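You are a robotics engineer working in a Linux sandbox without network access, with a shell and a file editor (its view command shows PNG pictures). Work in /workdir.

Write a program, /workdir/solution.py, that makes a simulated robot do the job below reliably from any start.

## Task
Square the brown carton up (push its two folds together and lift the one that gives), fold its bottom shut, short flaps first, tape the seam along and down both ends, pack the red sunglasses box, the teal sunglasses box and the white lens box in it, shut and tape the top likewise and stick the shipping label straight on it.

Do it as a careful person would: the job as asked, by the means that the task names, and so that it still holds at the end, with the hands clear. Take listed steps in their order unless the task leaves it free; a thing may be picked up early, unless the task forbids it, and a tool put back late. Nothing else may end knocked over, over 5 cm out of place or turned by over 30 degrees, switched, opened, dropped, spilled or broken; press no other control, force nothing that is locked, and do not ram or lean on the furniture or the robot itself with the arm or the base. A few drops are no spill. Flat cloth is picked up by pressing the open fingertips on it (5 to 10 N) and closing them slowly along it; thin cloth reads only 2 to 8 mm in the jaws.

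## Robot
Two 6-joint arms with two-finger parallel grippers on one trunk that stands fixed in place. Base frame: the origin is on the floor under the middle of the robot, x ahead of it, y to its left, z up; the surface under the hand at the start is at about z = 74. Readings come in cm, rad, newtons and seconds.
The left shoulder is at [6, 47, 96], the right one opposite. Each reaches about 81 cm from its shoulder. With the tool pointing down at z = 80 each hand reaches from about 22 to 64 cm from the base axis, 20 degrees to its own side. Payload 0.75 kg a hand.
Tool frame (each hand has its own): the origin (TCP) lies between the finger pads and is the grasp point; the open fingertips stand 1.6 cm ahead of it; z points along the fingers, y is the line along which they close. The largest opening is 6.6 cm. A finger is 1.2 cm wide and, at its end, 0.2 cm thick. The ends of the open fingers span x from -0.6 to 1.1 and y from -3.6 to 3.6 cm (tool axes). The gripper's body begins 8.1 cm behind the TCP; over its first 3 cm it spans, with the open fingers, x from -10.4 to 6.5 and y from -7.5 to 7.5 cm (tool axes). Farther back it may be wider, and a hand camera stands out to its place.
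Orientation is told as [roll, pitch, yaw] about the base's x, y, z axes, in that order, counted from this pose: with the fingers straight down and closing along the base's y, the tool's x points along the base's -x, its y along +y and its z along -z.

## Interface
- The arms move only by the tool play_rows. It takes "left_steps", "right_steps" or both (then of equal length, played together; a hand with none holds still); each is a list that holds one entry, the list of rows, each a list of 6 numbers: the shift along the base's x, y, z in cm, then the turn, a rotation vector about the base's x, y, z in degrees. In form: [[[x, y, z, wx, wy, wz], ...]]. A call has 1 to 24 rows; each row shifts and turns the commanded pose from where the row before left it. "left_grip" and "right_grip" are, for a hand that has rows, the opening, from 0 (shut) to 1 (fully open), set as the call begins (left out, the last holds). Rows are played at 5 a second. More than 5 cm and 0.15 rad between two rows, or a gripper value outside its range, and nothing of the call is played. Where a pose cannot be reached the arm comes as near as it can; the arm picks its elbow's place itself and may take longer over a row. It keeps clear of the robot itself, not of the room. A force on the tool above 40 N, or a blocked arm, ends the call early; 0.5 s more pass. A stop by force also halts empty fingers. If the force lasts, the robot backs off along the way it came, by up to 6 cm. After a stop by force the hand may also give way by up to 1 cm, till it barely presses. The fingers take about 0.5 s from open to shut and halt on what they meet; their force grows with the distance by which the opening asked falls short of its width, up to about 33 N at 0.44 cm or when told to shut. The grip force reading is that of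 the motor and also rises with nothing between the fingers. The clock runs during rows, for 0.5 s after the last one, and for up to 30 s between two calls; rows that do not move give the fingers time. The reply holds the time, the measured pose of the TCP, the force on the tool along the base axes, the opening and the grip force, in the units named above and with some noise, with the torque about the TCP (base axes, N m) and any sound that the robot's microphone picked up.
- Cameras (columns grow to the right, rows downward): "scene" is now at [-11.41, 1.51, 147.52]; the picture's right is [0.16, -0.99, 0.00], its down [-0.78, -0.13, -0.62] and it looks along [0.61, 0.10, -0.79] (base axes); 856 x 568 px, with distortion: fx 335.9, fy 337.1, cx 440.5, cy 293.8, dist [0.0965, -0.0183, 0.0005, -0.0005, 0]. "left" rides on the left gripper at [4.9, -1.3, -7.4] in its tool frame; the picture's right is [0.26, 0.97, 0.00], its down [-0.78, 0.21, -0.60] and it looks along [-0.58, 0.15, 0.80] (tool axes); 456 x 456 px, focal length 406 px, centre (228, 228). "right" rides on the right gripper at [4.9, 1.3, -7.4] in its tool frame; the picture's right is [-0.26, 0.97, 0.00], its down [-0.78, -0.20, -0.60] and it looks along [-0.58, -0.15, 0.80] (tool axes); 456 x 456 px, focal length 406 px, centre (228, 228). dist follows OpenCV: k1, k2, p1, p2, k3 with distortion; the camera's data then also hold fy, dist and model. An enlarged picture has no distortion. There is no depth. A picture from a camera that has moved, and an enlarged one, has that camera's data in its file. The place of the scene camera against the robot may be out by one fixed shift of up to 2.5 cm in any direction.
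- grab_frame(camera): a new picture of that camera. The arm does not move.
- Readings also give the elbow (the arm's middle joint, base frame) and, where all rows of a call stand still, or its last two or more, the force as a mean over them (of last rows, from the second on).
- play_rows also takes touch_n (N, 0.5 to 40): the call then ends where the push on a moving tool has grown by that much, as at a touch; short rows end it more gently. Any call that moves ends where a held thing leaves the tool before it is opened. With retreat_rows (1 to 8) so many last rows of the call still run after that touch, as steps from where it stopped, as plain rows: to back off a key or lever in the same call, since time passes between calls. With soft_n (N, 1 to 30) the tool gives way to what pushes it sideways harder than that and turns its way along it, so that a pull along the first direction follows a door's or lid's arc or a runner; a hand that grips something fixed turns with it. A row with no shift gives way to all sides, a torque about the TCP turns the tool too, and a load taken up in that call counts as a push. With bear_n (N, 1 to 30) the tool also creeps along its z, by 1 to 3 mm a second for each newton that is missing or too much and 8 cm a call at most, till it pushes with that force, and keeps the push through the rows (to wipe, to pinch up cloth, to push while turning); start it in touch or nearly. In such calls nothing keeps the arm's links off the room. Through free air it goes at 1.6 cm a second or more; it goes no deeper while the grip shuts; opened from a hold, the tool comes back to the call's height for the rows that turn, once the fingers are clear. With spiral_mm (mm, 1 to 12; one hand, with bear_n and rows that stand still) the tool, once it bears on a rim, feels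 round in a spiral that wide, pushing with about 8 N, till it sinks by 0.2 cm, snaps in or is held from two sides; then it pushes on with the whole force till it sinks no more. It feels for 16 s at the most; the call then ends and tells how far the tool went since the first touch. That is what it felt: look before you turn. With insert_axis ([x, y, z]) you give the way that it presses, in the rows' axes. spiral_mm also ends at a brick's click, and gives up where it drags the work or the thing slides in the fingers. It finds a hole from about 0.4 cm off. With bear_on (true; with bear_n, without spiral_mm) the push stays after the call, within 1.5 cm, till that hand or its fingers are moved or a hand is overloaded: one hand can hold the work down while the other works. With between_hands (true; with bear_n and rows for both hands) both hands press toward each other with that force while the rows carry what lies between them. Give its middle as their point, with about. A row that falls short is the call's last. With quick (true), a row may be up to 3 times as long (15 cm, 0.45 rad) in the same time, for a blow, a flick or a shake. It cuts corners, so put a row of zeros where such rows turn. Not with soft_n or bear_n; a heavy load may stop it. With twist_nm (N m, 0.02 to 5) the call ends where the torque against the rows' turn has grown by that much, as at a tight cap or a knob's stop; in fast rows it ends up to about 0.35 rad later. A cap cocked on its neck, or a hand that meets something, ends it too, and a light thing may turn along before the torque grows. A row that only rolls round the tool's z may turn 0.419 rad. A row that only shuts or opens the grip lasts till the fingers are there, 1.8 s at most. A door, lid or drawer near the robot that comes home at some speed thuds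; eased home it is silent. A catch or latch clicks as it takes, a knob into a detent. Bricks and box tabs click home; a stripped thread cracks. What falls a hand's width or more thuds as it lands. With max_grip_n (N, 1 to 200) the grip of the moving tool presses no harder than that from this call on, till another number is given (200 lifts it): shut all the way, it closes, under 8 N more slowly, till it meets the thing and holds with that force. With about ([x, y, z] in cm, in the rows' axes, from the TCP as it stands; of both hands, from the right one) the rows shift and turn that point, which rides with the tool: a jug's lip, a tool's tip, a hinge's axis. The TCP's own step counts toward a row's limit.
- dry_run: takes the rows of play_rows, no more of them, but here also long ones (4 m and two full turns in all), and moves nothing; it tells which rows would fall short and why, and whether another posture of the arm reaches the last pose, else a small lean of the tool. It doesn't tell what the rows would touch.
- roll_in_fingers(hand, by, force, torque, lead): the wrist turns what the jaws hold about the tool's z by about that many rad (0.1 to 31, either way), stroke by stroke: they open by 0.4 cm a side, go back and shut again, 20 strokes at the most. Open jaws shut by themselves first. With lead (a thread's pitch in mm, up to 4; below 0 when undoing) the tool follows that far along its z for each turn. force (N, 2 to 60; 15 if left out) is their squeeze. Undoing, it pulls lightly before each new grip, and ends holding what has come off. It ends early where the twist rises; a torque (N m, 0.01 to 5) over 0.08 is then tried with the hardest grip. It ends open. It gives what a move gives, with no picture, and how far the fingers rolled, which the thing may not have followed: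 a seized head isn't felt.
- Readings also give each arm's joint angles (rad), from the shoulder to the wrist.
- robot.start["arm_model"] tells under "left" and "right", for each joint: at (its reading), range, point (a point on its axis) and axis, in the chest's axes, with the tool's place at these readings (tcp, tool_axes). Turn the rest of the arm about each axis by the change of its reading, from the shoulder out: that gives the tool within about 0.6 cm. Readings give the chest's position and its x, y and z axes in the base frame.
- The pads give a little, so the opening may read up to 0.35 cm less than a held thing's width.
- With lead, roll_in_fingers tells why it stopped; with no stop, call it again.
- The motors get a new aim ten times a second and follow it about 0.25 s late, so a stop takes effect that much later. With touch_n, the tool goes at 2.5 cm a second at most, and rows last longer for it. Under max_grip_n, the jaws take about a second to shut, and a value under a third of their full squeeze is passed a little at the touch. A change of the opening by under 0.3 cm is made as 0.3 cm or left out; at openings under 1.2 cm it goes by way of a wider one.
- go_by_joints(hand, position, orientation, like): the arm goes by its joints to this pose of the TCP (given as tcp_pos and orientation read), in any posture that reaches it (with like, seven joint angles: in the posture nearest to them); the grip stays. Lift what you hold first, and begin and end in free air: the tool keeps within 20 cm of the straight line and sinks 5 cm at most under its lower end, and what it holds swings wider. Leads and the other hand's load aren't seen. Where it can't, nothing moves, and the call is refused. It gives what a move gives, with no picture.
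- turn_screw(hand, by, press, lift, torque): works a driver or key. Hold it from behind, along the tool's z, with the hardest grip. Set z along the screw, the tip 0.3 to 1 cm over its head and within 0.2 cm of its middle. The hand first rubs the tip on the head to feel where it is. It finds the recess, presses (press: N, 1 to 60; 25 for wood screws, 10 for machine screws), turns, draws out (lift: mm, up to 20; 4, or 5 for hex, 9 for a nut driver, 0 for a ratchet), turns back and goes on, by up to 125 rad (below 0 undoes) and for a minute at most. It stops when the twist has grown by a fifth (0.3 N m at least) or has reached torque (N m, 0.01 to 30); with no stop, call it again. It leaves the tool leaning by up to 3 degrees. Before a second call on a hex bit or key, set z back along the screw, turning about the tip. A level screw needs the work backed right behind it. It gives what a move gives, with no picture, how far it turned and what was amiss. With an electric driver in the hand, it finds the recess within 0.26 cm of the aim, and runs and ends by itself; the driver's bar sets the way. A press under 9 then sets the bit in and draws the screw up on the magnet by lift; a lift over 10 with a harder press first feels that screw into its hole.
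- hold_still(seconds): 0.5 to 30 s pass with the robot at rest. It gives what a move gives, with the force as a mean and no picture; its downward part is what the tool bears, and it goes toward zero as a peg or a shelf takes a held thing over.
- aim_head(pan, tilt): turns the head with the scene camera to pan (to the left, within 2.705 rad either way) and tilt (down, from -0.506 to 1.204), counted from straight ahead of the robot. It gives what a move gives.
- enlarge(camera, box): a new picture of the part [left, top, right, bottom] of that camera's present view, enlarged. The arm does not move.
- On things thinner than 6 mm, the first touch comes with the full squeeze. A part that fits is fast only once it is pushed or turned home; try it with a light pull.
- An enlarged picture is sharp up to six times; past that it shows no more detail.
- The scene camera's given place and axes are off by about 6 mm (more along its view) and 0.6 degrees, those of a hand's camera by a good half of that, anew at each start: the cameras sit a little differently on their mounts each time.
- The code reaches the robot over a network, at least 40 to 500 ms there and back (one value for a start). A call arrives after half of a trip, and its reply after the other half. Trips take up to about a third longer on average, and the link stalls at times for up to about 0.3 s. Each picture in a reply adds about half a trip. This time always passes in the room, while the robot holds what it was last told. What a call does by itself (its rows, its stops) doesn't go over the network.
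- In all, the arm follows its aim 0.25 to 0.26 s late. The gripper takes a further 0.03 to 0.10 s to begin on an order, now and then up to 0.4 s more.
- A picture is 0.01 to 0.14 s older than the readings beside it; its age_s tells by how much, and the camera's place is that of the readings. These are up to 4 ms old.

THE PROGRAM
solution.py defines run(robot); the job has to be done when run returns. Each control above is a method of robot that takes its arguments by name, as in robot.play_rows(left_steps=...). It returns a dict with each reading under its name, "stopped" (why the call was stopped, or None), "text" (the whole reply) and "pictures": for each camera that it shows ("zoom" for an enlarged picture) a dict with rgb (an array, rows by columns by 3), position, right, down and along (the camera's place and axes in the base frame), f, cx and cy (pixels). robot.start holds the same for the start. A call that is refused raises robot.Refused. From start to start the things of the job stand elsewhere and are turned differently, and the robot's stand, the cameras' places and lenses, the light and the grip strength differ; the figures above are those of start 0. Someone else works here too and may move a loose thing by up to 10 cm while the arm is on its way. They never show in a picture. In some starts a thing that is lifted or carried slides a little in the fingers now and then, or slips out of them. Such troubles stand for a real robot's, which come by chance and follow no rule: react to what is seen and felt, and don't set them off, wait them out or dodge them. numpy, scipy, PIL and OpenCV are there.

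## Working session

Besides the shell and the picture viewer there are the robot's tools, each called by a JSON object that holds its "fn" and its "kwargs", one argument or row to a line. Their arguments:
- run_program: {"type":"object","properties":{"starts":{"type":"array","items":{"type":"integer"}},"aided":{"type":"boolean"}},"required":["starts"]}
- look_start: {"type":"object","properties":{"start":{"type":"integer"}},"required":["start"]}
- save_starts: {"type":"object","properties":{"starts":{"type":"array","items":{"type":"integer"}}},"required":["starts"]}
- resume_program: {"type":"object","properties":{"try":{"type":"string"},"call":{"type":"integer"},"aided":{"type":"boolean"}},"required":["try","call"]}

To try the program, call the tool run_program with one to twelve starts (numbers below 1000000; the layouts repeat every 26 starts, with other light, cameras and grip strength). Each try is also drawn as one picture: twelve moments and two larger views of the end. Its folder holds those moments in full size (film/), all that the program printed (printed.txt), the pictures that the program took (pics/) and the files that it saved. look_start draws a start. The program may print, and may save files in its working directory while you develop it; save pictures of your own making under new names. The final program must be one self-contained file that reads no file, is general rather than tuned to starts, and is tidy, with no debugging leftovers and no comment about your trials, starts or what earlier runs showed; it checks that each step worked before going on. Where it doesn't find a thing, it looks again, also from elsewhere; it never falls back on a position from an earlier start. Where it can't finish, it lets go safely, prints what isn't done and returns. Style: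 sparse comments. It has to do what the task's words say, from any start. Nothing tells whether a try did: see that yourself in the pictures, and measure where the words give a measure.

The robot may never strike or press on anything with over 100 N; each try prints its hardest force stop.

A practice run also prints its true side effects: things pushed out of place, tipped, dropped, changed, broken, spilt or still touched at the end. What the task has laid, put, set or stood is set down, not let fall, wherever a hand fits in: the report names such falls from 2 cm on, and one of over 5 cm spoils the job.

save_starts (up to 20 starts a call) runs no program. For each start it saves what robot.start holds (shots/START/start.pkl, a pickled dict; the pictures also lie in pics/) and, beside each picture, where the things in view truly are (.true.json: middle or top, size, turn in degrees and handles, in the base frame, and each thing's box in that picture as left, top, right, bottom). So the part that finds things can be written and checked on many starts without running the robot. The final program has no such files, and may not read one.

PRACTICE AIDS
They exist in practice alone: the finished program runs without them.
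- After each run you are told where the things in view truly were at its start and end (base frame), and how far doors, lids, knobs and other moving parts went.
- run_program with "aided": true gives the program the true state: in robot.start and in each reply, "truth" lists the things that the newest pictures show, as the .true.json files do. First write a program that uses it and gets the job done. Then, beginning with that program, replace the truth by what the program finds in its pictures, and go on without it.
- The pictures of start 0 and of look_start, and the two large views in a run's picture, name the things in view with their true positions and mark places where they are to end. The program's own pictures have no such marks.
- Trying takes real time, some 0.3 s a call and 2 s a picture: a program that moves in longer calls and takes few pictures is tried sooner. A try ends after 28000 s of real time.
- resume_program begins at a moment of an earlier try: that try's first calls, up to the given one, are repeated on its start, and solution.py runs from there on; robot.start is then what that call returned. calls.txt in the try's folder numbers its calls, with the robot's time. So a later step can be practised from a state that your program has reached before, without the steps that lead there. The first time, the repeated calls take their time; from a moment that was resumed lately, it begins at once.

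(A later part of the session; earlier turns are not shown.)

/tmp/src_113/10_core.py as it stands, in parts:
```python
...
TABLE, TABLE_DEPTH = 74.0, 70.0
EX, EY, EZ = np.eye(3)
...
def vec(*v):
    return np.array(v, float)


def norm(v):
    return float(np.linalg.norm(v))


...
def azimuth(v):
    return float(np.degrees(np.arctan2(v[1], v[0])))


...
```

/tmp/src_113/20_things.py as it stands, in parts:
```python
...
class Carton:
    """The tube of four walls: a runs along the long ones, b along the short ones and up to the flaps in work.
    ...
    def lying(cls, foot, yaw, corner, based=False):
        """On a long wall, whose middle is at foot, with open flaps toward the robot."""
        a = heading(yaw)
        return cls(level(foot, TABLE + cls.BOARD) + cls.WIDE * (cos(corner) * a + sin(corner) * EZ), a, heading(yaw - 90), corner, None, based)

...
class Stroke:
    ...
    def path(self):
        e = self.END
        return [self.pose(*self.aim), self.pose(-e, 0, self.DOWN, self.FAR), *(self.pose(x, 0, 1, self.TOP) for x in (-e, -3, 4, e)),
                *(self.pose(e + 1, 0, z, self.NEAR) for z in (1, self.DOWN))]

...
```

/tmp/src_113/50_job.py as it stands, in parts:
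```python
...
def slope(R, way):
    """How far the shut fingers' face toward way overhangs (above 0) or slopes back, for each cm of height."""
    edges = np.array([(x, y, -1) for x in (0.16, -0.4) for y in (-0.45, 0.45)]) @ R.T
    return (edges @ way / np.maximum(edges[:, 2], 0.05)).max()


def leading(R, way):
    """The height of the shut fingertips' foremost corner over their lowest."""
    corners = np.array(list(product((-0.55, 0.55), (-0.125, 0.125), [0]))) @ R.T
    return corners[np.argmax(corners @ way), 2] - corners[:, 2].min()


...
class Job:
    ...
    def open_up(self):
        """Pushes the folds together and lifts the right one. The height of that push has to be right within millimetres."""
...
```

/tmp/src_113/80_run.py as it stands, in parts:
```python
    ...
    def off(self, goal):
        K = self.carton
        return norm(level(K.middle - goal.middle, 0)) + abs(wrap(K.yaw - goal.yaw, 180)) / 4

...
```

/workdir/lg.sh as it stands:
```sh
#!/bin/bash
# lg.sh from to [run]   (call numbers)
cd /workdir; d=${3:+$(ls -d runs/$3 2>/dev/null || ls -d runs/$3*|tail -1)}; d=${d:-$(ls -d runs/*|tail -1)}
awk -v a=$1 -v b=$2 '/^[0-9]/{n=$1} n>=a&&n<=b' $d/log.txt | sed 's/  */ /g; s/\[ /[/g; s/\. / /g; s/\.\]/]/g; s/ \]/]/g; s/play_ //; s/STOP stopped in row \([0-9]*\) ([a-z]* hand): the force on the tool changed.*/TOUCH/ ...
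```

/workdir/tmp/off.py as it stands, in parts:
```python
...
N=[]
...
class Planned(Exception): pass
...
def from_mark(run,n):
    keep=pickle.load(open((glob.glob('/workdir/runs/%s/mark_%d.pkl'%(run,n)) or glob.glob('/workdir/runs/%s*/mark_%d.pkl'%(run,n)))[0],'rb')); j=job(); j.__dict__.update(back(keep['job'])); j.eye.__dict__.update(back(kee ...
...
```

View /workdir/tmp/m.png

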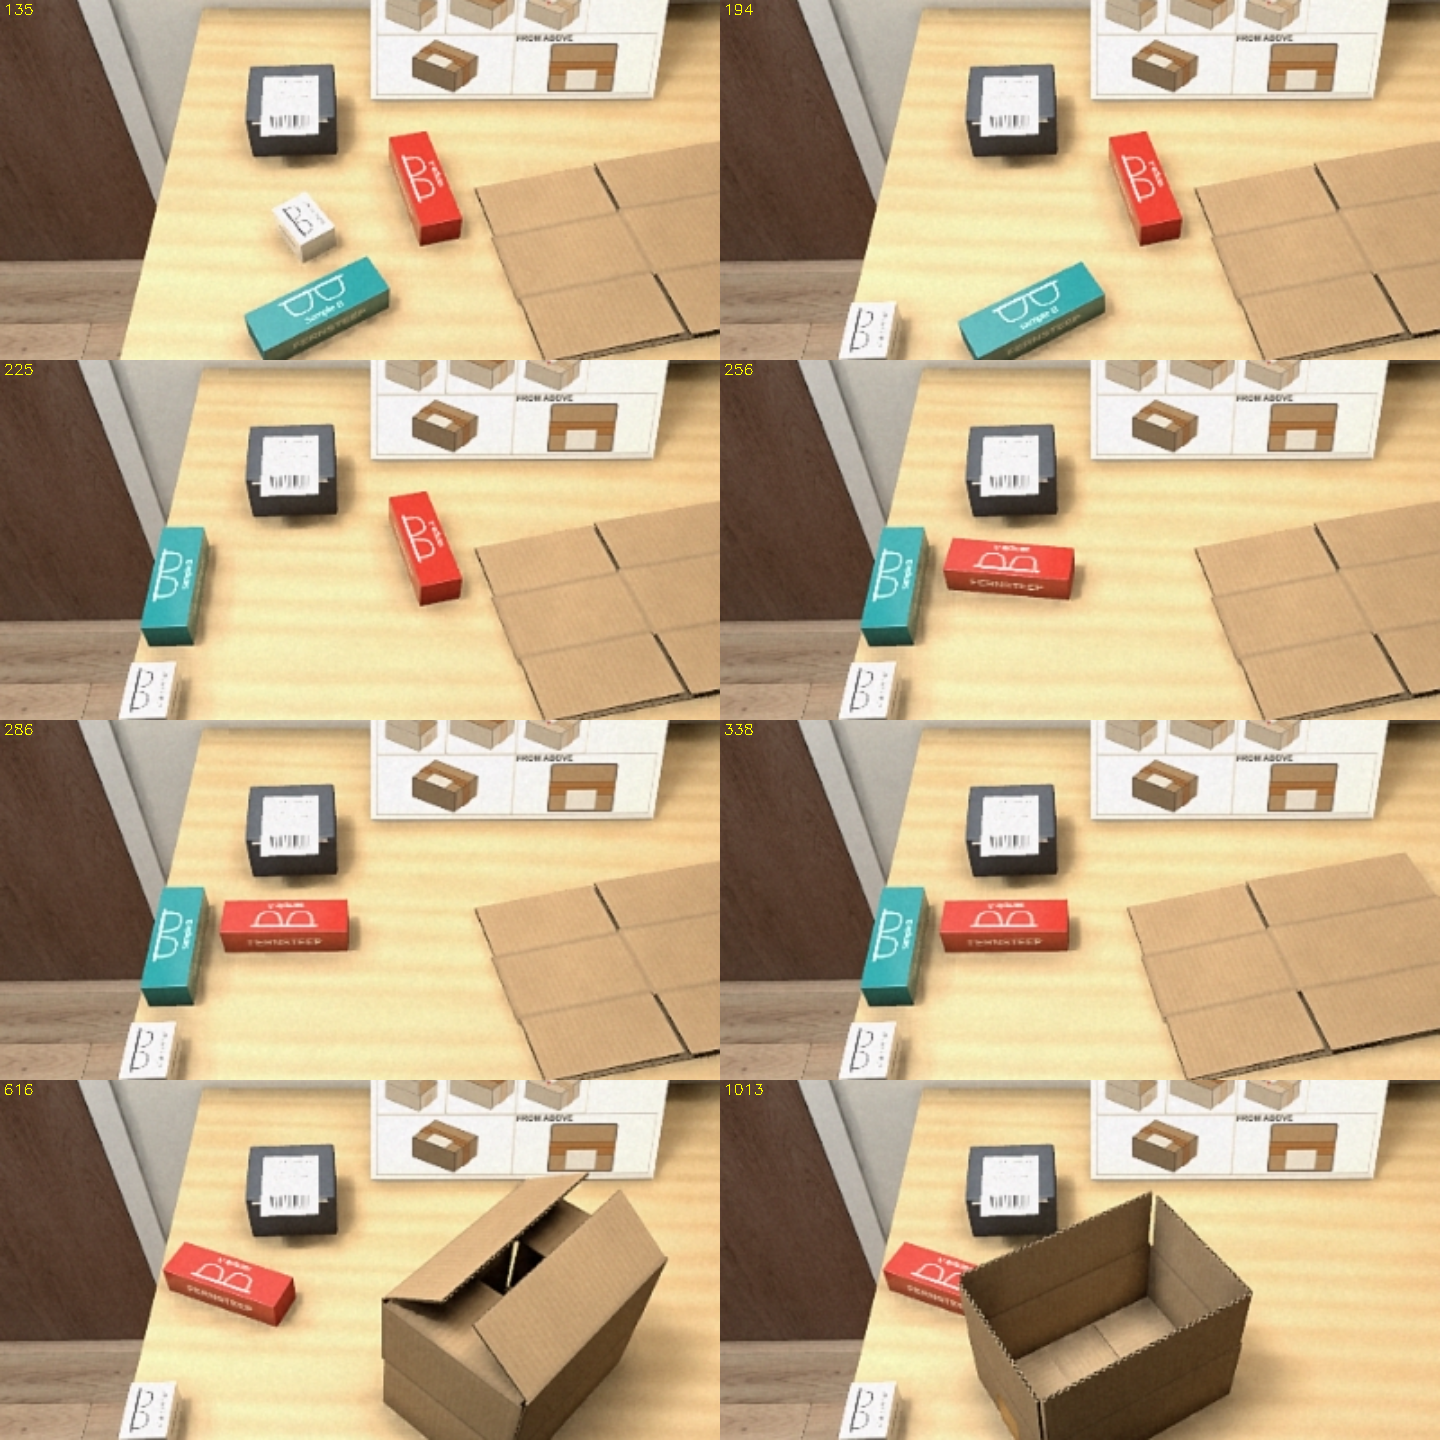

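```bash
cd /workdir; sed -n '/MARK stand 304/,/MARK shut/p' runs/113_start90/notes.txt | cut -c1-110; W=140 ./lg.sh 308 384 113_start90 | grep -v "grab"
```

```text
   MARK stand 304 t=544
   carton 0.91
   LOOK 307 lies [ 43.7 -18.  -77.7   2.    0.    0.    0.    0. ] | truth None None {}
   plan left 2.0
   moved? brown [-0.41  0.01  0.49] 200 200
   calibrated [-0.27  1.08  1.22  0.04  0.01 -0.27  0.18 -0.05  0.28 -0.47 -0.25  0.05  0.18  0.3  -0.28 -0.4 
   push -0.02 2.45
   push -0.02 2.98
   push -0.02 2.56
   push 0.11 2.61
   push 0.45 2.57
   lift 2.25 41.8 -0.35 [-1.1  0.4 -0.8]
   push 0.43 2.63
   lift 2.09 41.8 -0.59 [-0.9  0.3 -1.5]
   push 0.21 2.62
   lift 2.23 41.8 -0.46 [ 0.6  0.1 -2.9]
   push 0.26 2.63
   lift 2.15 41.8 -0.51 [-1.3  0.6 -0.8]
   push 0.49 2.57
   lift 2.23 41.8 -0.4 [-0.5 -0.1 -0.7]
   push 0.26 2.6
   push 0.42 2.57
   lift 2.11 41.8 -0.49 [-0.4  0.  -1.1]
   push 0.31 2.57
   lift 2.2 41.8 -0.43 [ 0.2  0.5 -2.5]
   push 0.37 2.58
   lift 2.12 41.8 -0.49 [-1.7  0.2 -1.8]
   push 0.42 2.59
   lift 2.17 41.8 -0.44 [-0.9  0.2 -1.8]
   carton 0.61
   MARK stand 379 t=761
   carton 0.9
   LOOK 384 lies [ 45.7  -8.9 -92.9   2.    0.    0.    0.    0. ] | truth None None {}
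   plan left 2.0
   moved? brown [-0.09  0.04 -0.28] 223 222
   calibrated [-0.26  1.08  1.23  0.05  0.02 -0.27  0.17 -0.06  0.28 -0.48 -0.24  0.05  0.17  0.32 -0.28 -0.41
   push 0.08 1.54
   push 0.06 1.51
   push 0.09 1.46
   push 0.37 1.53
   lift 0.87 41.4 -0.8 [ 0.4 -8.2 -1.3]
   carton 0.65
   plan right 1.83
   moved? brown [0.07 0.07 0.63] 144 150
   show before pinch 423
   pinch [0.29]
   show hanging 433
   MARK stand 438 t=920
   carton 0.79
   LOOK 444 z88 [ 41.1  -3.2 -74.2  31.5  -0.9  -0.1   0.7 -11.4] | truth None None {}
   MARK shut 444 t=934
308 {right_grip: 0.0} R d[0 -0 -0] tip[26.9 -51.9 106] F[2 -0 -0] g0.0 
309 R d[21.1 2 -23.4] tip[47.4 -49.3 82.8] F[-3 1 1] g0.0 
310 {left_grip: 0.0} L d[0 0 -0] tip[27.1 52.3 106.1] F[1 0 1] g0.0 
311 L d[10.9 -57.2 -24.7] tip[38.1 -5.2 81] F[-2 4 1] g0.0 
312 enlar {camera: scene} 
313 L d[-0 -0 -6] tip[38.2 -5.4 75.6] F[0 -0 2] g0.0 R d[0 -0 -6.5] tip[47.7 -49.4 76.5] F[0 -0 2] g0.0 
314 {touch_n: 7} L d[-0 -0 -5.6] tip[38.1 -5.3 74.1] F[0 1 2] g0.0 TOUCH
315 {touch_n: 12} L d[-0 -0 -5.1] tip[38.1 -5.3 74.1] F[1 1 2] g0.0 TOUCH
316 {touch_n: 7} R d[0 -0 -5.6] tip[47.6 -49.4 74.4] F[-3 0 0] g0.0 TOUCH
317 {touch_n: 12} R d[0 -0 -4.6] tip[47.7 -49.4 74.4] F[-2 1 2] g0.0 TOUCH
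318 R d[0 -0 0.1] tip[47.7 -49.4 74.4] F[0 1 2] g0.0 
319 R d[-1.3 6.1 -0] tip[46.8 -45.6 74.4] F[7 -17 2] g0.0 
320 R d[1.3 -6.1 0] tip[48.2 -51.6 74.7] F[-3 0 1] g0.0 
321 R d[-0 0 0.3] tip[48.1 -51.6 74.5] F[-2 2 0] g0.0 
322 R d[-1.3 6.1 -0] tip[46.9 -46.1 74.4] F[3 -4 2] g0.0 
323 R d[1.3 -6.1 0] tip[48.3 -51.5 75.1] F[-4 1 1] g0.0 
324 R d[-0 0 0.3] tip[48 -51.5 74.5] F[2 -0 -2] g0.0 
325 R d[-1.3 6.1 -0] tip[46.5 -45.8 74.4] F[3 -2 -1] g0.0 
326 R d[1.3 -6.1 0] tip[48.1 -51.5 75.4] F[-4 0 1] g0.0 
327 R d[-0 0 0.3] tip[47.8 -51.5 74.6] F[-0 1 -1] g0.0 
328 R d[-1.3 6.1 -0] tip[46.5 -45.8 74.5] F[3 -0 -2] g0.0 
329 R d[1.3 -6.1 0] tip[48.3 -51.6 75.7] F[-3 1 1] g0.0 
330 R d[-0 0 0.2] tip[47.7 -51.5 74.6] F[2 1 -2] g0.0 
331 R d[-1.3 6.1 -0] tip[46.5 -45.8 74.9] F[4 -3 -2] g0.0 
332 R d[-0.1 0.5 7.2] tip[46.3 -44.6 82.2] F[-1 0 -1] g0.0 
333 R d[1.4 -6.6 -4.2] tip[48 -51.5 79] F[-2 1 1] g0.0 
334 R d[0 -0 -3] tip[48.2 -51.7 76.3] F[-1 0 2] g0.0 
335 R d[0 -0 -0] tip[47.7 -51.5 74.5] F[0 -0 -2] g0.0 
336 R d[-1.3 6.1 -0] tip[46.5 -45.8 74.9] F[5 -3 -2] g0.0 
337 R d[-0.1 0.5 7.3] tip[46.3 -44.5 82.1] F[-1 0 -2] g0.0 
338 R d[1.4 -6.6 -4.3] tip[48 -51.5 78.9] F[-3 1 1] g0.0 
339 R d[0 -0 -3] tip[48.3 -51.7 76.2] F[-0 1 1] g0.0 
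340 R d[0 -0 -0.2] tip[47.8 -51.6 74.5] F[1 -0 -2] g0.0 
341 R d[-1.3 6.1 -0] tip[46.5 -45.8 74.6] F[4 -2 -2] g0.0 
342 R d[-0.1 0.5 7.4] tip[46.3 -44.6 82] F[1 0 -3] g0.0 
343 R d[1.4 -6.6 -4.4] tip[48.1 -51.5 78.9] F[-2 1 0] g0.0 
344 R d[0 -0 -3] tip[48.4 -51.7 76.2] F[1 -1 1] g0.0 
345 R d[-0 0 0.2] tip[47.8 -51.5 74.5] F[3 0 -3] g0.0 
346 R d[-1.3 6.1 -0] tip[46.5 -45.8 74.7] F[5 -3 -2] g0.0 
347 R d[-0.1 0.5 7.3] tip[46.4 -44.5 82.2] F[-1 1 -1] g0.0 
348 R d[1.4 -6.6 -4.3] tip[48 -51.2 79] F[-4 1 1] g0.0 
349 R d[0 -0 -3] tip[48.2 -51.4 76.3] F[-0 1 1] g0.0 
350 R d[-0 0 0.1] tip[47.7 -51.4 74.5] F[2 -1 -3] g0.0 
351 R d[-1.3 6.1 -0] tip[46.3 -45.8 74.9] F[3 -4 -3] g0.0 
352 R d[-0.1 0.5 7.2] tip[46.2 -44.7 82.1] F[-0 -0 -1] g0.0 
353 R d[1.4 -6.6 -4.2] tip[47.9 -51.4 79.1] F[-4 1 2] g0.0 
354 R d[0 -0 -3] tip[48.2 -51.6 76.1] F[-0 -0 1] g0.0 
355 R d[0 -0 -0.1] tip[47.6 -51.4 74.5] F[1 0 -2] g0.0 
356 R d[-1.3 6.1 -0] tip[46.4 -45.8 74.7] F[4 -3 -2] g0.0 
357 R d[1.3 -6.1 0] tip[48 -51.5 76.1] F[-4 1 1] g0.0 
358 R d[-0 0 0.2] tip[47.5 -51.4 74.6] F[1 -1 -2] g0.0 
359 R d[-1.3 6.1 -0] tip[46.5 -45.8 74.8] F[4 -3 -2] g0.0 
360 R d[-0.1 0.5 7.1] tip[46.2 -44.5 82.2] F[-0 0 -1] g0.0 
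361 R d[1.4 -6.6 -4.1] tip[48 -51.4 79.2] F[-2 0 0] g0.0 
362 R d[0 -0 -3] tip[48.1 -51.6 76.2] F[-2 1 1] g0.0 
363 R d[0 -0 -0.2] tip[47.5 -51.4 74.6] F[-1 -0 -2] g0.0 
364 R d[-1.3 6.1 -0] tip[46.5 -45.8 74.7] F[4 -4 -1] g0.0 
365 R d[-0.1 0.5 7.3] tip[46.1 -44.6 82] F[0 0 -2] g0.0 
366 R d[1.4 -6.6 -4.3] tip[48 -51.3 79] F[-3 0 1] g0.0 
367 R d[0 -0 -3] tip[48.2 -51.6 76.1] F[-1 0 0] g0.0 
368 R d[-0 0 0.1] tip[47.6 -51.4 74.6] F[2 -0 -2] g0.0 
369 R d[-1.3 6.1 -0] tip[46.5 -45.8 74.8] F[4 -3 -2] g0.0 
370 R d[-0.1 0.5 7.2] tip[46.2 -44.5 82.2] F[-2 0 -2] g0.0 
371 R d[1.4 -6.6 -4.2] tip[47.9 -51.3 79.1] F[-4 1 1] g0.0 
372 R d[0 -0 -3] tip[48.2 -51.5 76.3] F[-2 -0 1] g0.0 
373 R d[0 -0 -0] tip[47.6 -51.3 74.5] F[2 -1 -2] g0.0 
374 R d[-1.3 6.1 -0] tip[46.4 -45.8 74.8] F[3 -3 -1] g0.0 
375 R d[-0.1 0.5 7.2] tip[46.3 -44.6 82.3] F[-1 0 -2] g0.0 
376 R d[1.4 -6.6 -4.2] tip[47.8 -51.4 79.1] F[-4 2 2] g0.0 
377 R d[0 -0 -3] tip[48 -51.6 76.1] F[-2 -0 1] g0.0 
378 L d[0 0 8] tip[38.1 -4.5 79.9] F[0 1 -2] g0.0 R d[-0 0 8] tip[47.6 -51.4 82.2] F[-1 0 -2] g0.0 
379 enlar {camera: scene} 
MARK stand
380 L d[-10.9 57.1 24.6] tip[27.7 52.3 107.6] F[3 0 2] g0.0 
381 go_by {hand: left} L d[0 0 0] tip[27.1 52.2 106.2] F[2 0 1] g0.0 
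382 R d[-21.1 -2 22.7] tip[27.7 -54.3 106.5] F[3 -1 1] g0.0 
383 go_by {hand: right} R d[0 0 0] tip[27 -52.1 106] F[2 -1 3] g0.0 
384 enlar {camera: scene} 
```

```bash
cd /workdir; python3 tmp/pp.py 2 780 113.90:312 113.90:379 113.90:384 113.90:389; ls runs/113_start90/film
```

```text
00_0s.png
01_171s.png
02_277s.png
03_425s.png
04_552s.png
05_761s.png
06_1060s.png
07_1284s.png
08_1695s.png
09_2128s.png
10_2236s.png
11_2398s.png
```

View /workdir/tmp/m.png

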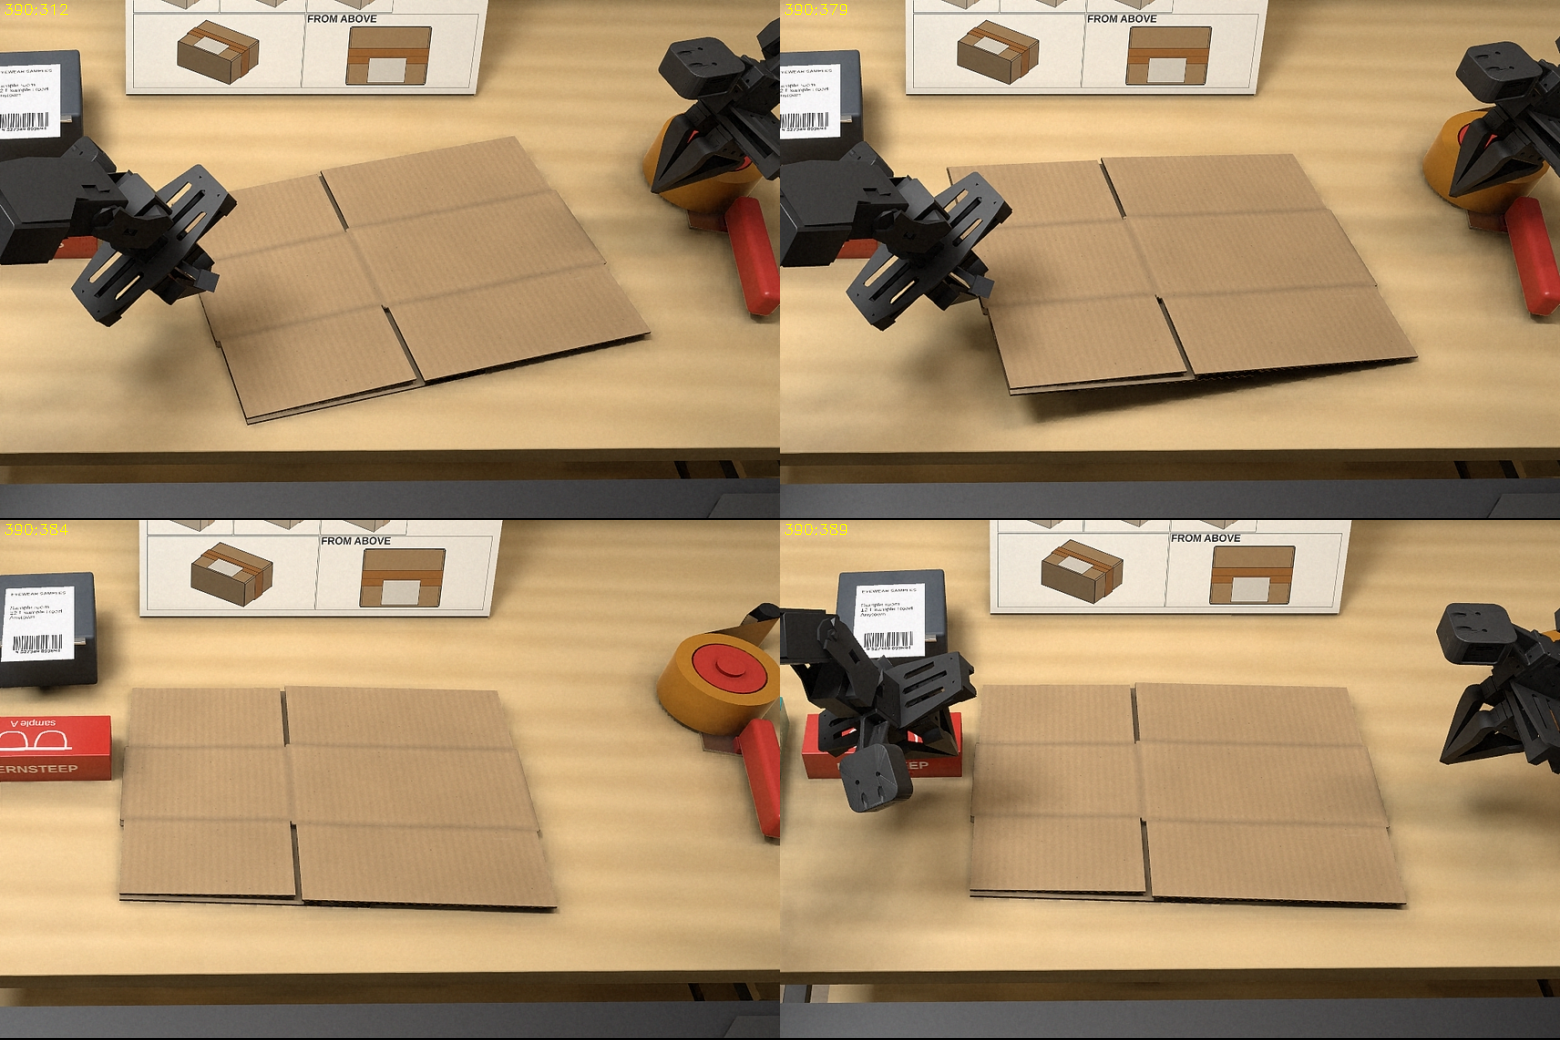

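```bash
cd /workdir; cat > tmp/t11.py <<'E'
import glob,re,os
for d in sorted(glob.glob('runs/1[01]*_start*')):
    if not os.path.exists(d+'/notes.txt') or int(d[5:8]) not in (103,105,108,110,113): continue
    L=open(d+'/notes.txt').read().split('\n'); out=[]; on=False
    for l in map(str.strip,L):
        if l.startswith('MARK'): on='stand' in l; first=True
        elif on and l.startswith('LOOK'):
            m=re.match(r'LOOK (\d+) (\S+) \[([^\]]*)\]',l); v=[float(x) for x in m.group(3).split()]
            if m.group(2)=='lies': out.append('|(%.0f,%.0f,%.0f,%.0f)'%tuple(v[:4]))
        elif on and l.startswith('push'):
            w=l.split()
            if first: out.append('lag'+w[2]); first=False
            last=w
        elif on and l.startswith('lift'):
            w=l.split(); out.append('[%s %s %s %s]'%(last[1],last[2],w[2],w[3]))
        elif on and l.startswith('TROUBLE'): out.append('T')
    if out: print(d[5:8],d[14:],' '.join(out)[:170])
E
python3 tmp/t11.py
```

```text
103 13 |(40,-23,-65,2) lag2.35 [0.36 2.33 40.9 -0.16] [0.34 2.28 40.9 -0.11] [0.24 2.29 40.9 -1.44]
103 14 |(48,-3,-86,2) lag2.1 [0.23 2.13 41.3 -0.26] [0.4 1.89 41.1 -0.75]
103 15 |(45,5,-89,2) lag2.12 [0.41 2.12 41.2 -1.13]
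103 16 |(46,-20,-84,2) lag2.54 [0.43 2.5 41.5 -1.22]
103 17 |(46,-1,-90,2) lag2.13 [0.23 2.03 41.4 -1.13]
103 18 |(48,1,-92,2) lag1.91 [0.48 1.86 41.3 -1.07]
103 19 |(42,-9,-76,2) lag2.46 [0.26 2.43 41.8 -1.33]
103 20 |(45,-9,-73,2) lag2.31 [0.48 2.31 41.4 -1.08]
103 22 |(40,-12,-75,2) lag1.96 [0.38 2.02 41.0 -1.1]
103 23 |(40,-14,-67,2) lag2.41 [0.29 2.4 41.3 -0.22] [0.47 2.34 41.3 -1.28]
103 24 |(45,-11,-86,2) lag2.03 [0.33 2.04 41.1 -1.03] |(44,-10,-86,24)
105 25 |(42,-3,-73,2) lag2.64 [0.3 2.65 41.4 -1.14]
105 26 |(44,9,-79,2) lag2.28 [0.47 2.28 41.2 -1.05]
105 27 |(42,-7,-78,2) lag2.37 [0.29 2.31 41.2 -1.19]
105 29 |(39,-13,-71,2) lag2.32 [0.36 2.35 41.1 -1.34]
105 34 |(43,-15,-77,2) lag1.98 [0.48 1.98 41.0 -1.14]
105 36 |(42,-11,-65,2) lag2.36 [0.46 2.35 41.2 -1.18]
105 41 |(44,2,-89,2) lag2.11 [0.36 2.11 41.3 -1.1] |(44,4,-88,22) lag1.13 [0.58 1.13 39.9 -1.16]
105 42 |(46,-20,-82,2) lag2.95 [0.31 3.01 41.9 -0.14] [0.46 2.82 42.0 -1.25]
105 45 |(40,-11,-68,2) lag2.67 [0.28 2.65 41.3 -1.49] |(39,-10,-70,16) lag2.37 [0.01 2.37 40.9 -2.3]
105 47 |(50,-18,-91,2) lag1.9 [0.28 1.79 41.6 -1.16]
105 49 |(40,-14,-68,2) lag2.58 [0.27 2.55 41.2 -0.19] [0.45 2.51 41.2 -1.5] |(40,-13,-68,15) lag2.35 [0.07 2.35 40.9 -2.56] |(39,-12,-69,17) lag2.43 [-0.03 2.43 41.0 -2.35]
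105 54 |(52,-10,-97,2) lag1.75 [0.27 1.75 41.4 -0.89]
108 60 |(43,-17,-76,2) lag1.96 [0.44 1.97 41.0 -1.16]
108 61 |(45,-5,-88,2) lag2.07 [0.39 2.17 41.3 -1.15]
108 62 |(41,-10,-64,2) lag2.27 [0.29 2.26 41.2 -0.18] [0.51 2.3 41.2 -1.2]
108 63 |(50,-12,-90,2) lag1.61 [0.28 1.57 41.0 -0.32] [0.48 1.66 40.9 -0.48] [0.25 1.68 40.9 -0.71]
108 65 |(40,-22,-64,2) lag2.39 [0.36 2.38 41.0 -0.13] [0.31 2.37 41.1 -0.13] [0.29 2.36 41.1 -1.36]
108 66 |(50,-4,-87,2) lag1.89 [0.24 1.89 41.2 -0.26] [0.32 1.91 41.3 -0.28] [0.25 1.78 41.1 -0.23] [0.27 1.76 41.0 -0.37] [0.32 1.82 41.0 -0.31] [0.5 1.95 41.0 -1.79] |(54,-3,-8
108 67 |(44,4,-83,2) lag2.18 [0.41 2.18 41.3 -1.19]
108 68 |(45,-20,-80,2) lag2.89 [0.43 2.76 41.7 -0.17] [0.54 2.73 41.7 -1.2]
108 69 |(46,-2,-89,2) lag2.31 [0.43 2.21 41.5 -1.11]
108 70 |(48,2,-88,2) lag1.91 [0.48 1.98 41.3 -1.08]
108 71 |(40,-12,-72,2) lag2.48 [0.44 2.46 41.4 -1.28]
110 72 |(45,-7,-75,2) lag2.75 [0.37 2.75 41.4 -1.2]
110 73 |(50,-19,-91,2) lag1.87 [0.31 1.92 41.5 -1.11]
110 74 |(40,-13,-72,2) lag2.27 [0.25 2.24 41.1 -0.09] [0.57 2.23 41.1 -1.14]
110 75 |(40,-14,-68,2) lag2.66 [0.43 2.63 41.3 -0.2] [0.4 2.62 41.3 -0.23] [0.29 2.61 41.3 -0.23] [0.34 2.62 41.3 -0.2] [0.38 2.64 41.4 -0.21] [0.46 2.57 41.3 -1.47]
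110 76 |(44,-10,-86,2) lag2.0 [0.39 1.82 41.2 -1.04]
110 77 |(44,-4,-79,2) T |(44,-3,-78,2) T |(44,-3,-79,6) T |(43,-3,-79,2) T |(44,-3,-78,2) T |(44,-3,-79,6) T |(44,-3,-78,2) T
110 78 |(44,9,-77,2) lag2.39 [0.5 2.39 41.0 -1.1]
110 79 |(42,-8,-78,2) lag2.58 [0.34 2.54 41.2 -1.17]
110 80 |(52,-10,-97,2) lag1.45 [0.4 1.45 41.4 -0.56] [0.57 1.24 40.6 -1.74] [0.25 1.44 41.2 -0.68] [0.41 1.43 41.3 -0.81]
110 81 |(39,-12,-72,2) lag2.48 [0.43 2.48 41.3 -1.22]
110 82 |(48,-16,-93,2) lag2.06 [0.32 2.02 41.6 -1.08]
110 83 |(52,-4,-100,2) lag1.48 [0.45 1.66 41.1 -1.08]
113 84 |(45,-5,-85,2) lag2.34 [0.28 2.35 41.4 -1.33]
113 85 |(49,-2,-96,2) lag1.6 [0.24 1.86 41.2 -1.07]
113 86 |(42,-16,-74,2) lag2.28 [0.24 2.26 41.2 -0.26] [0.45 2.26 41.3 -1.29]
113 87 |(46,-4,-90,2) lag1.88 [0.25 2.03 41.4 -1.21]
113 88 |(42,-9,-64,2) lag2.47 [0.47 2.5 41.3 -1.27]
113 89 |(51,-11,-90,2) lag2.36 [0.46 2.63 42.2 -1.15]
113 90 |(44,-18,-78,2) lag2.45 [0.45 2.57 41.8 -0.35] [0.43 2.63 41.8 -0.59] [0.21 2.62 41.8 -0.46] [0.26 2.63 41.8 -0.51] [0.49 2.57 41.8 -0.4] [0.42 2.57 41.8 -0.49] [0.31 2.5
113 91 |(40,-22,-64,2) lag2.33 [0.3 2.33 41.1 -0.15] [0.47 2.3 41.1 -0.15] [0.28 2.3 41.1 -1.18]
113 92 |(48,-3,-86,2) lag2.26 [0.25 2.2 41.4 -1.39]
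113 93 |(46,4,-90,2) lag2.07 [0.4 2.07 41.4 -1.18]
113 94 |(45,-21,-81,2) T |(55,22,-96,2) T |(62,21,-86,2) T |(62,21,-87,2) T |(62,21,-87,2) T |(62,21,-86,2) T |(62,21,-88,2) T
113 95 |(44,-2,-85,2) lag2.02 [0.28 2.07 41.2 -0.19] [0.33 1.54 40.7 -0.22] [0.4 1.54 40.7 -0.12] [0.46 1.57 40.7 -0.19] [0.35 1.61 40.7 -0.24] [0.46 1.61 40.7 -0.36] [0.26 1.65
```

```bash
cd /workdir; cat > tmp/t12.py <<'E'
exec(open('/workdir/tmp/off.py').read())
import re,os
def cases(runs=(103,105,108,110,113)):
  for d in sorted(glob.glob('runs/1[01]*_start*')):
    if not os.path.exists(d+'/notes.txt') or int(d[5:8]) not in runs: continue
    on=None; cs=[]
    for l in map(str.strip,open(d+'/notes.txt')):
        if l.startswith('MARK'): on=int(l.split()[2]) if 'stand' in l else None
        elif on and l.startswith('LOOK'):
            m=re.match(r'LOOK (\d+) (\S+) \[([^\]]*)\]',l); v=[float(x) for x in m.group(3).split()]
            if m.group(2)=='lies': cs.append([on,v,[]])
        elif on and l.startswith('lift'): cs[-1][2].append(float(l.split()[2]))
    for c in cs[:1]: yield d[5:],*c
if __name__=='__main__':
  rows=[]
  for run,n,row,lifts in cases():
    j=from_mark(run,n); K=j.carton=Carton.lying(vec(*row[:2],TABLE),row[2],row[3]); got={}
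    def stop(paths,gap): got.update(paths); raise Planned()
    j.approach=stop
    try: j.open_up()
    except Planned: pass
    R=got['left'][1][1]; a=K.a; L=np.c_[a,np.cross(EZ,a),EZ].T@R
    rows.append((round(leading(R,a),2),round(slope(R,a),2),run[:3]+run[9:],np.round(row[:3]),'lean',round(np.degrees(np.arccos(-L[2,2]))),'yaw',round(azimuth(L[:,2])),'y',np.round(L[:,1]*10),len(lifts),lifts[:1],N[-1][2]))
  for r in sorted(rows,key=lambda r:r[:2]): print(*r)
E
python3 tmp/t12.py
```

```text
0.13 -0.14 10313 [ 40. -23. -65.] lean 32 yaw 0 y [-8. -0. -5.] 3 [40.9] 1.63
0.13 -0.14 10314 [ 48.  -3. -86.] lean 32 yaw 0 y [8. 0. 5.] 2 [41.3] 2.0
0.13 -0.14 10318 [ 48.   1. -92.] lean 32 yaw 0 y [8. 0. 5.] 1 [41.3] 2.0
0.13 -0.14 10324 [ 45. -11. -86.] lean 32 yaw 0 y [8. 0. 5.] 1 [41.1] 2.0
0.13 -0.14 10526 [ 44.   9. -79.] lean 32 yaw 0 y [8. 0. 5.] 1 [41.2] 2.0
0.13 -0.14 10534 [ 43. -15. -77.] lean 32 yaw 0 y [8. 0. 5.] 1 [41.0] 2.0
0.13 -0.14 10860 [ 43. -17. -76.] lean 32 yaw 0 y [8. 0. 5.] 1 [41.0] 2.0
0.13 -0.14 10861 [ 45.  -5. -88.] lean 32 yaw 0 y [8. 0. 5.] 1 [41.3] 2.0
0.13 -0.14 10865 [ 40. -22. -64.] lean 32 yaw 0 y [-8. -0. -5.] 3 [41.0] 1.65
0.13 -0.14 10866 [ 50.  -4. -87.] lean 32 yaw 0 y [8. 0. 5.] 6 [41.2] 2.0
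0.13 -0.14 10867 [ 44.   4. -83.] lean 32 yaw 0 y [8. 0. 5.] 1 [41.3] 2.0
0.13 -0.14 10870 [ 48.   2. -88.] lean 32 yaw 0 y [8. 0. 5.] 1 [41.3] 2.0
0.13 -0.14 11076 [ 44. -10. -86.] lean 32 yaw 0 y [8. 0. 5.] 1 [41.2] 2.0
0.13 -0.14 11077 [ 44.  -4. -79.] lean 32 yaw 0 y [8. 0. 5.] 0 [] 2.0
0.13 -0.14 11078 [ 44.   9. -77.] lean 32 yaw 0 y [8. 0. 5.] 1 [41.0] 2.0
0.13 -0.14 11079 [ 42.  -8. -78.] lean 32 yaw 0 y [8. 0. 5.] 1 [41.2] 1.95
0.13 -0.14 11384 [ 45.  -5. -85.] lean 32 yaw 0 y [8. 0. 5.] 1 [41.4] 2.0
0.13 -0.14 11386 [ 42. -16. -74.] lean 32 yaw 0 y [8. 0. 5.] 2 [41.2] 1.9
0.13 -0.14 11387 [ 46.  -4. -90.] lean 32 yaw 0 y [8. 0. 5.] 1 [41.4] 2.0
0.13 -0.14 11390 [ 44. -18. -78.] lean 32 yaw 0 y [8. 0. 5.] 9 [41.8] 1.9
0.13 -0.14 11391 [ 40. -22. -64.] lean 32 yaw 0 y [-8. -0. -5.] 3 [41.1] 1.69
0.13 -0.14 11392 [ 48.  -3. -86.] lean 32 yaw 0 y [8. 0. 5.] 1 [41.4] 2.0
0.13 -0.14 11395 [ 44.  -2. -85.] lean 32 yaw 0 y [8. 0. 5.] 10 [41.2] 1.88
0.13 -0.09 10317 [ 46.  -1. -90.] lean 32 yaw 20 y [-9. -0. -5.] 1 [41.4] 1.66
0.13 -0.09 10320 [ 45.  -9. -73.] lean 32 yaw -20 y [ 9. -0.  5.] 1 [41.4] 2.0
0.13 -0.09 10322 [ 40. -12. -75.] lean 32 yaw -20 y [ 9. -0.  5.] 1 [41.0] 2.0
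0.13 -0.09 10323 [ 40. -14. -67.] lean 32 yaw -20 y [ 9. -0.  5.] 2 [41.3] 2.0
0.13 -0.09 10525 [ 42.  -3. -73.] lean 32 yaw -20 y [ 9. -0.  5.] 1 [41.4] 2.0
0.13 -0.09 10527 [ 42.  -7. -78.] lean 32 yaw -20 y [ 9. -0.  5.] 1 [41.2] 2.0
0.13 -0.09 10529 [ 39. -13. -71.] lean 32 yaw -20 y [ 9. -0.  5.] 1 [41.1] 2.0
0.13 -0.09 10536 [ 42. -11. -65.] lean 32 yaw -20 y [ 9. -0.  5.] 1 [41.2] 2.0
0.13 -0.09 10545 [ 40. -11. -68.] lean 32 yaw -20 y [ 9. -0.  5.] 1 [41.3] 2.0
0.13 -0.09 10549 [ 40. -14. -68.] lean 32 yaw -20 y [ 9. -0.  5.] 2 [41.2] 2.0
0.13 -0.09 10862 [ 41. -10. -64.] lean 32 yaw -20 y [ 9. -0.  5.] 2 [41.2] 1.97
0.13 -0.09 10869 [ 46.  -2. -89.] lean 32 yaw 20 y [-9. -0. -5.] 1 [41.5] 1.75
0.13 -0.09 10871 [ 40. -12. -72.] lean 32 yaw -20 y [ 9. -0.  5.] 1 [41.4] 2.0
0.13 -0.09 11072 [ 45.  -7. -75.] lean 32 yaw -20 y [ 9. -0.  5.] 1 [41.4] 2.0
0.13 -0.09 11074 [ 40. -13. -72.] lean 32 yaw -20 y [ 9. -0.  5.] 2 [41.1] 2.0
0.13 -0.09 11075 [ 40. -14. -68.] lean 32 yaw -20 y [ 9. -0.  5.] 6 [41.3] 2.0
0.13 -0.09 11081 [ 39. -12. -72.] lean 32 yaw -20 y [ 9. -0.  5.] 1 [41.3] 2.0
0.13 -0.09 11388 [ 42.  -9. -64.] lean 32 yaw -20 y [ 9. -0.  5.] 1 [41.3] 2.0
0.13 -0.08 10541 [ 44.   2. -89.] lean 32 yaw -20 y [ 8. -3.  5.] 1 [41.3] 2.0
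0.13 -0.06 10315 [ 45.   5. -89.] lean 32 yaw 20 y [9. 0. 5.] 1 [41.2] 2.0
0.13 -0.06 11385 [ 49.  -2. -96.] lean 32 yaw 20 y [9. 0. 5.] 1 [41.2] 2.0
0.15 -0.18 10316 [ 46. -20. -84.] lean 39 yaw 20 y [8. 0. 6.] 1 [41.5] 1.54
0.15 -0.07 10542 [ 46. -20. -82.] lean 39 yaw 40 y [-7. -3. -6.] 2 [41.9] 1.58
0.15 -0.07 10547 [ 50. -18. -91.] lean 39 yaw 40 y [-7. -3. -6.] 1 [41.6] 1.46
0.15 -0.07 11073 [ 50. -19. -91.] lean 39 yaw 40 y [-7. -3. -6.] 1 [41.5] 1.37
0.16 -0.17 10868 [ 45. -20. -80.] lean 46 yaw 40 y [-8. -0. -6.] 2 [41.7] 1.61
0.16 -0.17 11393 [ 46.   4. -90.] lean 46 yaw 40 y [-8. -0. -6.] 1 [41.4] 1.66
0.16 -0.17 11394 [ 45. -21. -81.] lean 46 yaw 40 y [-8. -0. -6.] 0 [] 1.58
0.16 -0.12 10554 [ 52. -10. -97.] lean 39 yaw 20 y [7. 3. 6.] 1 [41.4] 1.59
0.16 -0.12 10863 [ 50. -12. -90.] lean 39 yaw 20 y [7. 3. 6.] 3 [41.0] 1.93
0.16 -0.12 11080 [ 52. -10. -97.] lean 39 yaw 20 y [7. 3. 6.] 4 [41.4] 1.66
0.16 -0.12 11082 [ 48. -16. -93.] lean 39 yaw 20 y [7. 3. 6.] 1 [41.6] 1.62
0.16 -0.12 11083 [  52.   -4. -100.] lean 39 yaw 20 y [7. 3. 6.] 1 [41.1] 1.92
0.16 -0.12 11389 [ 51. -11. -90.] lean 39 yaw 20 y [7. 3. 6.] 1 [42.2] 1.93
0.16 -0.11 10319 [ 42.  -9. -76.] lean 39 yaw -40 y [ 6. -5.  6.] 1 [41.8] 1.69
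```

```bash
cd /workdir; cat > tmp/t13.py <<'E'
import glob,re,os,numpy as np
for d in sorted(glob.glob('runs/1[01]*_start*')):
    if not os.path.exists(d+'/log.txt') or int(d[5:8]) not in (103,105,108,110,113): continue
    on=False; out=[]
    for l in open(d+'/log.txt'):
        if l.startswith('MARK'): on='stand' in l
        m=re.match(r'\d+ play_  R d\[([^\]]*)\] tip\[([^\]]*)\] F\[([^\]]*)\]',l)
        if on and m:
            dd,t,F=(np.array([float(x) for x in g.split()]) for g in m.groups())
            if abs(np.linalg.norm(dd)-6.28)<0.12 and dd[1]>0 and abs(dd[2])<0.3: out.append('%.0f'%np.linalg.norm(F[:2]))
    print(d[5:8],d[14:],' '.join(out[:8]),end=' | ')
E
python3 tmp/t13.py
```

```text
103 13 19 19 19 19 19 | 103 14 14 13 14 12 11 11 | 103 15  | 103 16 20 18 19 21 | 103 17 16 15 | 103 18  | 103 19 18 17 17 17 | 103 20 13 14 13 13 14 | 103 21  | 103 22 15 15 16 16 | 103 23 17 18 18 17 17 | 103 24 17 16 16 16 | 105 25 17 15 16 15 16 | 105 26 15 | 105 27 17 16 16 17 | 105 29 17 18 19 18 | 105 34 13 15 15 13 | 105 36 16 16 16 16 15 | 105 41  | 105 42 22 20 21 20 | 105 45 21 20 20 16 | 105 47 15 14 15 14 | 105 49 21 21 22 22 19 19 | 105 54  | 108 60 15 14 15 15 | 108 61  | 108 62 15 15 16 15 15 | 108 63 9 10 11 8 10 8 9 | 108 64  | 108 65 19 19 19 19 19 | 108 66 12 11 11 11 11 10 8 9 | 108 67  | 108 68 20 18 21 19 20 | 108 69 16 16 | 108 70  | 108 71 18 17 17 18 | 110 72 16 17 16 17 17 | 110 73 15 15 16 14 | 110 74 17 17 18 18 17 | 110 75 19 18 19 20 20 20 21 21 | 110 76 16 16 16 13 | 110 77  | 110 78 15 | 110 79 17 18 17 17 | 110 80  | 110 81 19 19 19 19 | 110 82 18 17 16 17 | 110 83 13 16 | 113 84 18 17 17 18 18 | 113 85 15 15 16 | 113 86 17 17 18 19 | 113 87  | 113 88 15 15 16 16 16 16 16 | 113 89 15 18 18 17 17 | 113 90 18 5 4 3 5 6 4 6 | 113 91 18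 18 19 17 17 | 113 92  | 113 93  | 113 94 2 | 113 95 15 16 16 12 11 13 14 15 | 
```

```bash
cd /workdir; sed -n '/MARK fill/,/MARK shut/p' runs/113_start89/notes.txt | cut -c1-150 | grep -v "carton 0\.\|moved?" | head -60
```

```text
   MARK fill 791 t=1638
   LOOK 794 z79 [ 38.3 -15.7 -37.5  90.    2.9  -2.8   1.6  -2.5] | truth None None {}
   pair 2.0
   pinch [0.29, 0.25]
   MARK fill 809 t=1672
   LOOK 813 z79 [ 37.    1.4 -58.2  90.   -0.6   0.8   2.2  -1.9] | truth None None {}
   box red [47.4 19.4 76.1] [(51, 0.88), (30, 0.47)]
   box teal [36.39 30.22 76.1 ] [(79, 0.95), (45, 0.43)]
   box white [53.01 29.18 76.  ] [(36, 0.83), (14, 0.37), (9, 0.3), (12, 0.37)]
   plan left 2.0
   reach [-0.21  0.03  0.29]
   gap red 5.42
   show inside 834
   set down [ 1.07  0.37 -0.62]
   MARK fill 838 t=1740
   LOOK 842 z79 [ 36.5   1.9 -58.2  90.    1.6  -3.4   1.8  -1.7] | truth None None {}
   plan left 2.0
   inside {'red': 43.25, 'teal': 0.0, 'white': 0.0}
   box teal [36.4  30.15 76.1 ] [(79, 0.95), (45, 0.43)]
   box white [53.01 29.17 76.  ] [(36, 0.84), (18, 0.47), (10, 0.32), (11, 0.36)]
   plan left 2.0
   reach [ 0.25 -0.23  1.95]
   reach [ 0.63 -0.25 -0.11]
   gap teal 5.42
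   TROUBLE 868 stopped in row 2 (left hand): the force on the tool passed its limit at 48 N (the readings are from after the stop); the commanded pose
   set down [ 0.12 -0.06 -0.5 ]
   MARK fill 885 t=1833
   LOOK 888 z79 [ 36.6   1.7 -58.4  90.   -0.5   0.    0.2  -3.4] | truth None None {}
   plan left 2.0
   inside {'red': 40.5, 'teal': 0.0, 'white': 0.0}
   box teal [35.67 30.31 76.1 ] [(79, 0.91), (45, 0.43)]
   box white [53.01 29.15 76.  ] [(36, 0.84), (18, 0.48), (9, 0.3), (11, 0.36)]
   plan left 2.0
   reach [ 0.1   0.05 -0.29]
   gap teal 5.39
   TROUBLE 907 stopped in row 2 (left hand): the force on the tool passed its limit at 50 N (the readings are from after the stop); the commanded pose
   set down [ 0.16  0.03 -0.64]
   MARK fill 924 t=1911
   LOOK 927 z79 [ 36.3   1.  -61.8  90.   -0.5  -0.1  -0.5  -3.1] | truth None None {}
   plan left 2.0
   inside {'red': 40.5, 'teal': 0.0, 'white': 0.0}
   box teal [35.67 29.81 76.1 ] [(80, 0.95), (43, 0.39)]
   box white [53.02 29.14 76.  ] [(36, 0.84), (18, 0.48), (10, 0.33), (11, 0.35)]
   plan left 2.0
   reach [0.34 0.05 0.15]
   gap teal 5.42
   show inside 948
   set down [ 0.97  0.24 -0.13]
   MARK fill 953 t=1968
   LOOK 957 z79 [ 35.1   2.2 -64.8  90.    0.4  -0.1  -1.   -3. ] | truth None None {}
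   plan left 2.0
   inside {'red': 41.75, 'teal': 22.75, 'white': 0.0}
   pair 2.0
   pinch [0.31, 0.25]
   MARK fill 975 t=2013
   LOOK 979 z79 [ 37.6   1.4 -61.3  90.    5.   -3.4  -0.3  -3.5] | truth None None {}
   plan left 2.0
   inside {'red': 43.75, 'teal': 27.25, 'white': 0.0}
   box white [53.02 29.14 76.  ] [(35, 0.83), (13, 0.35), (10, 0.32), (12, 0.37)]
   plan left 1.78
```

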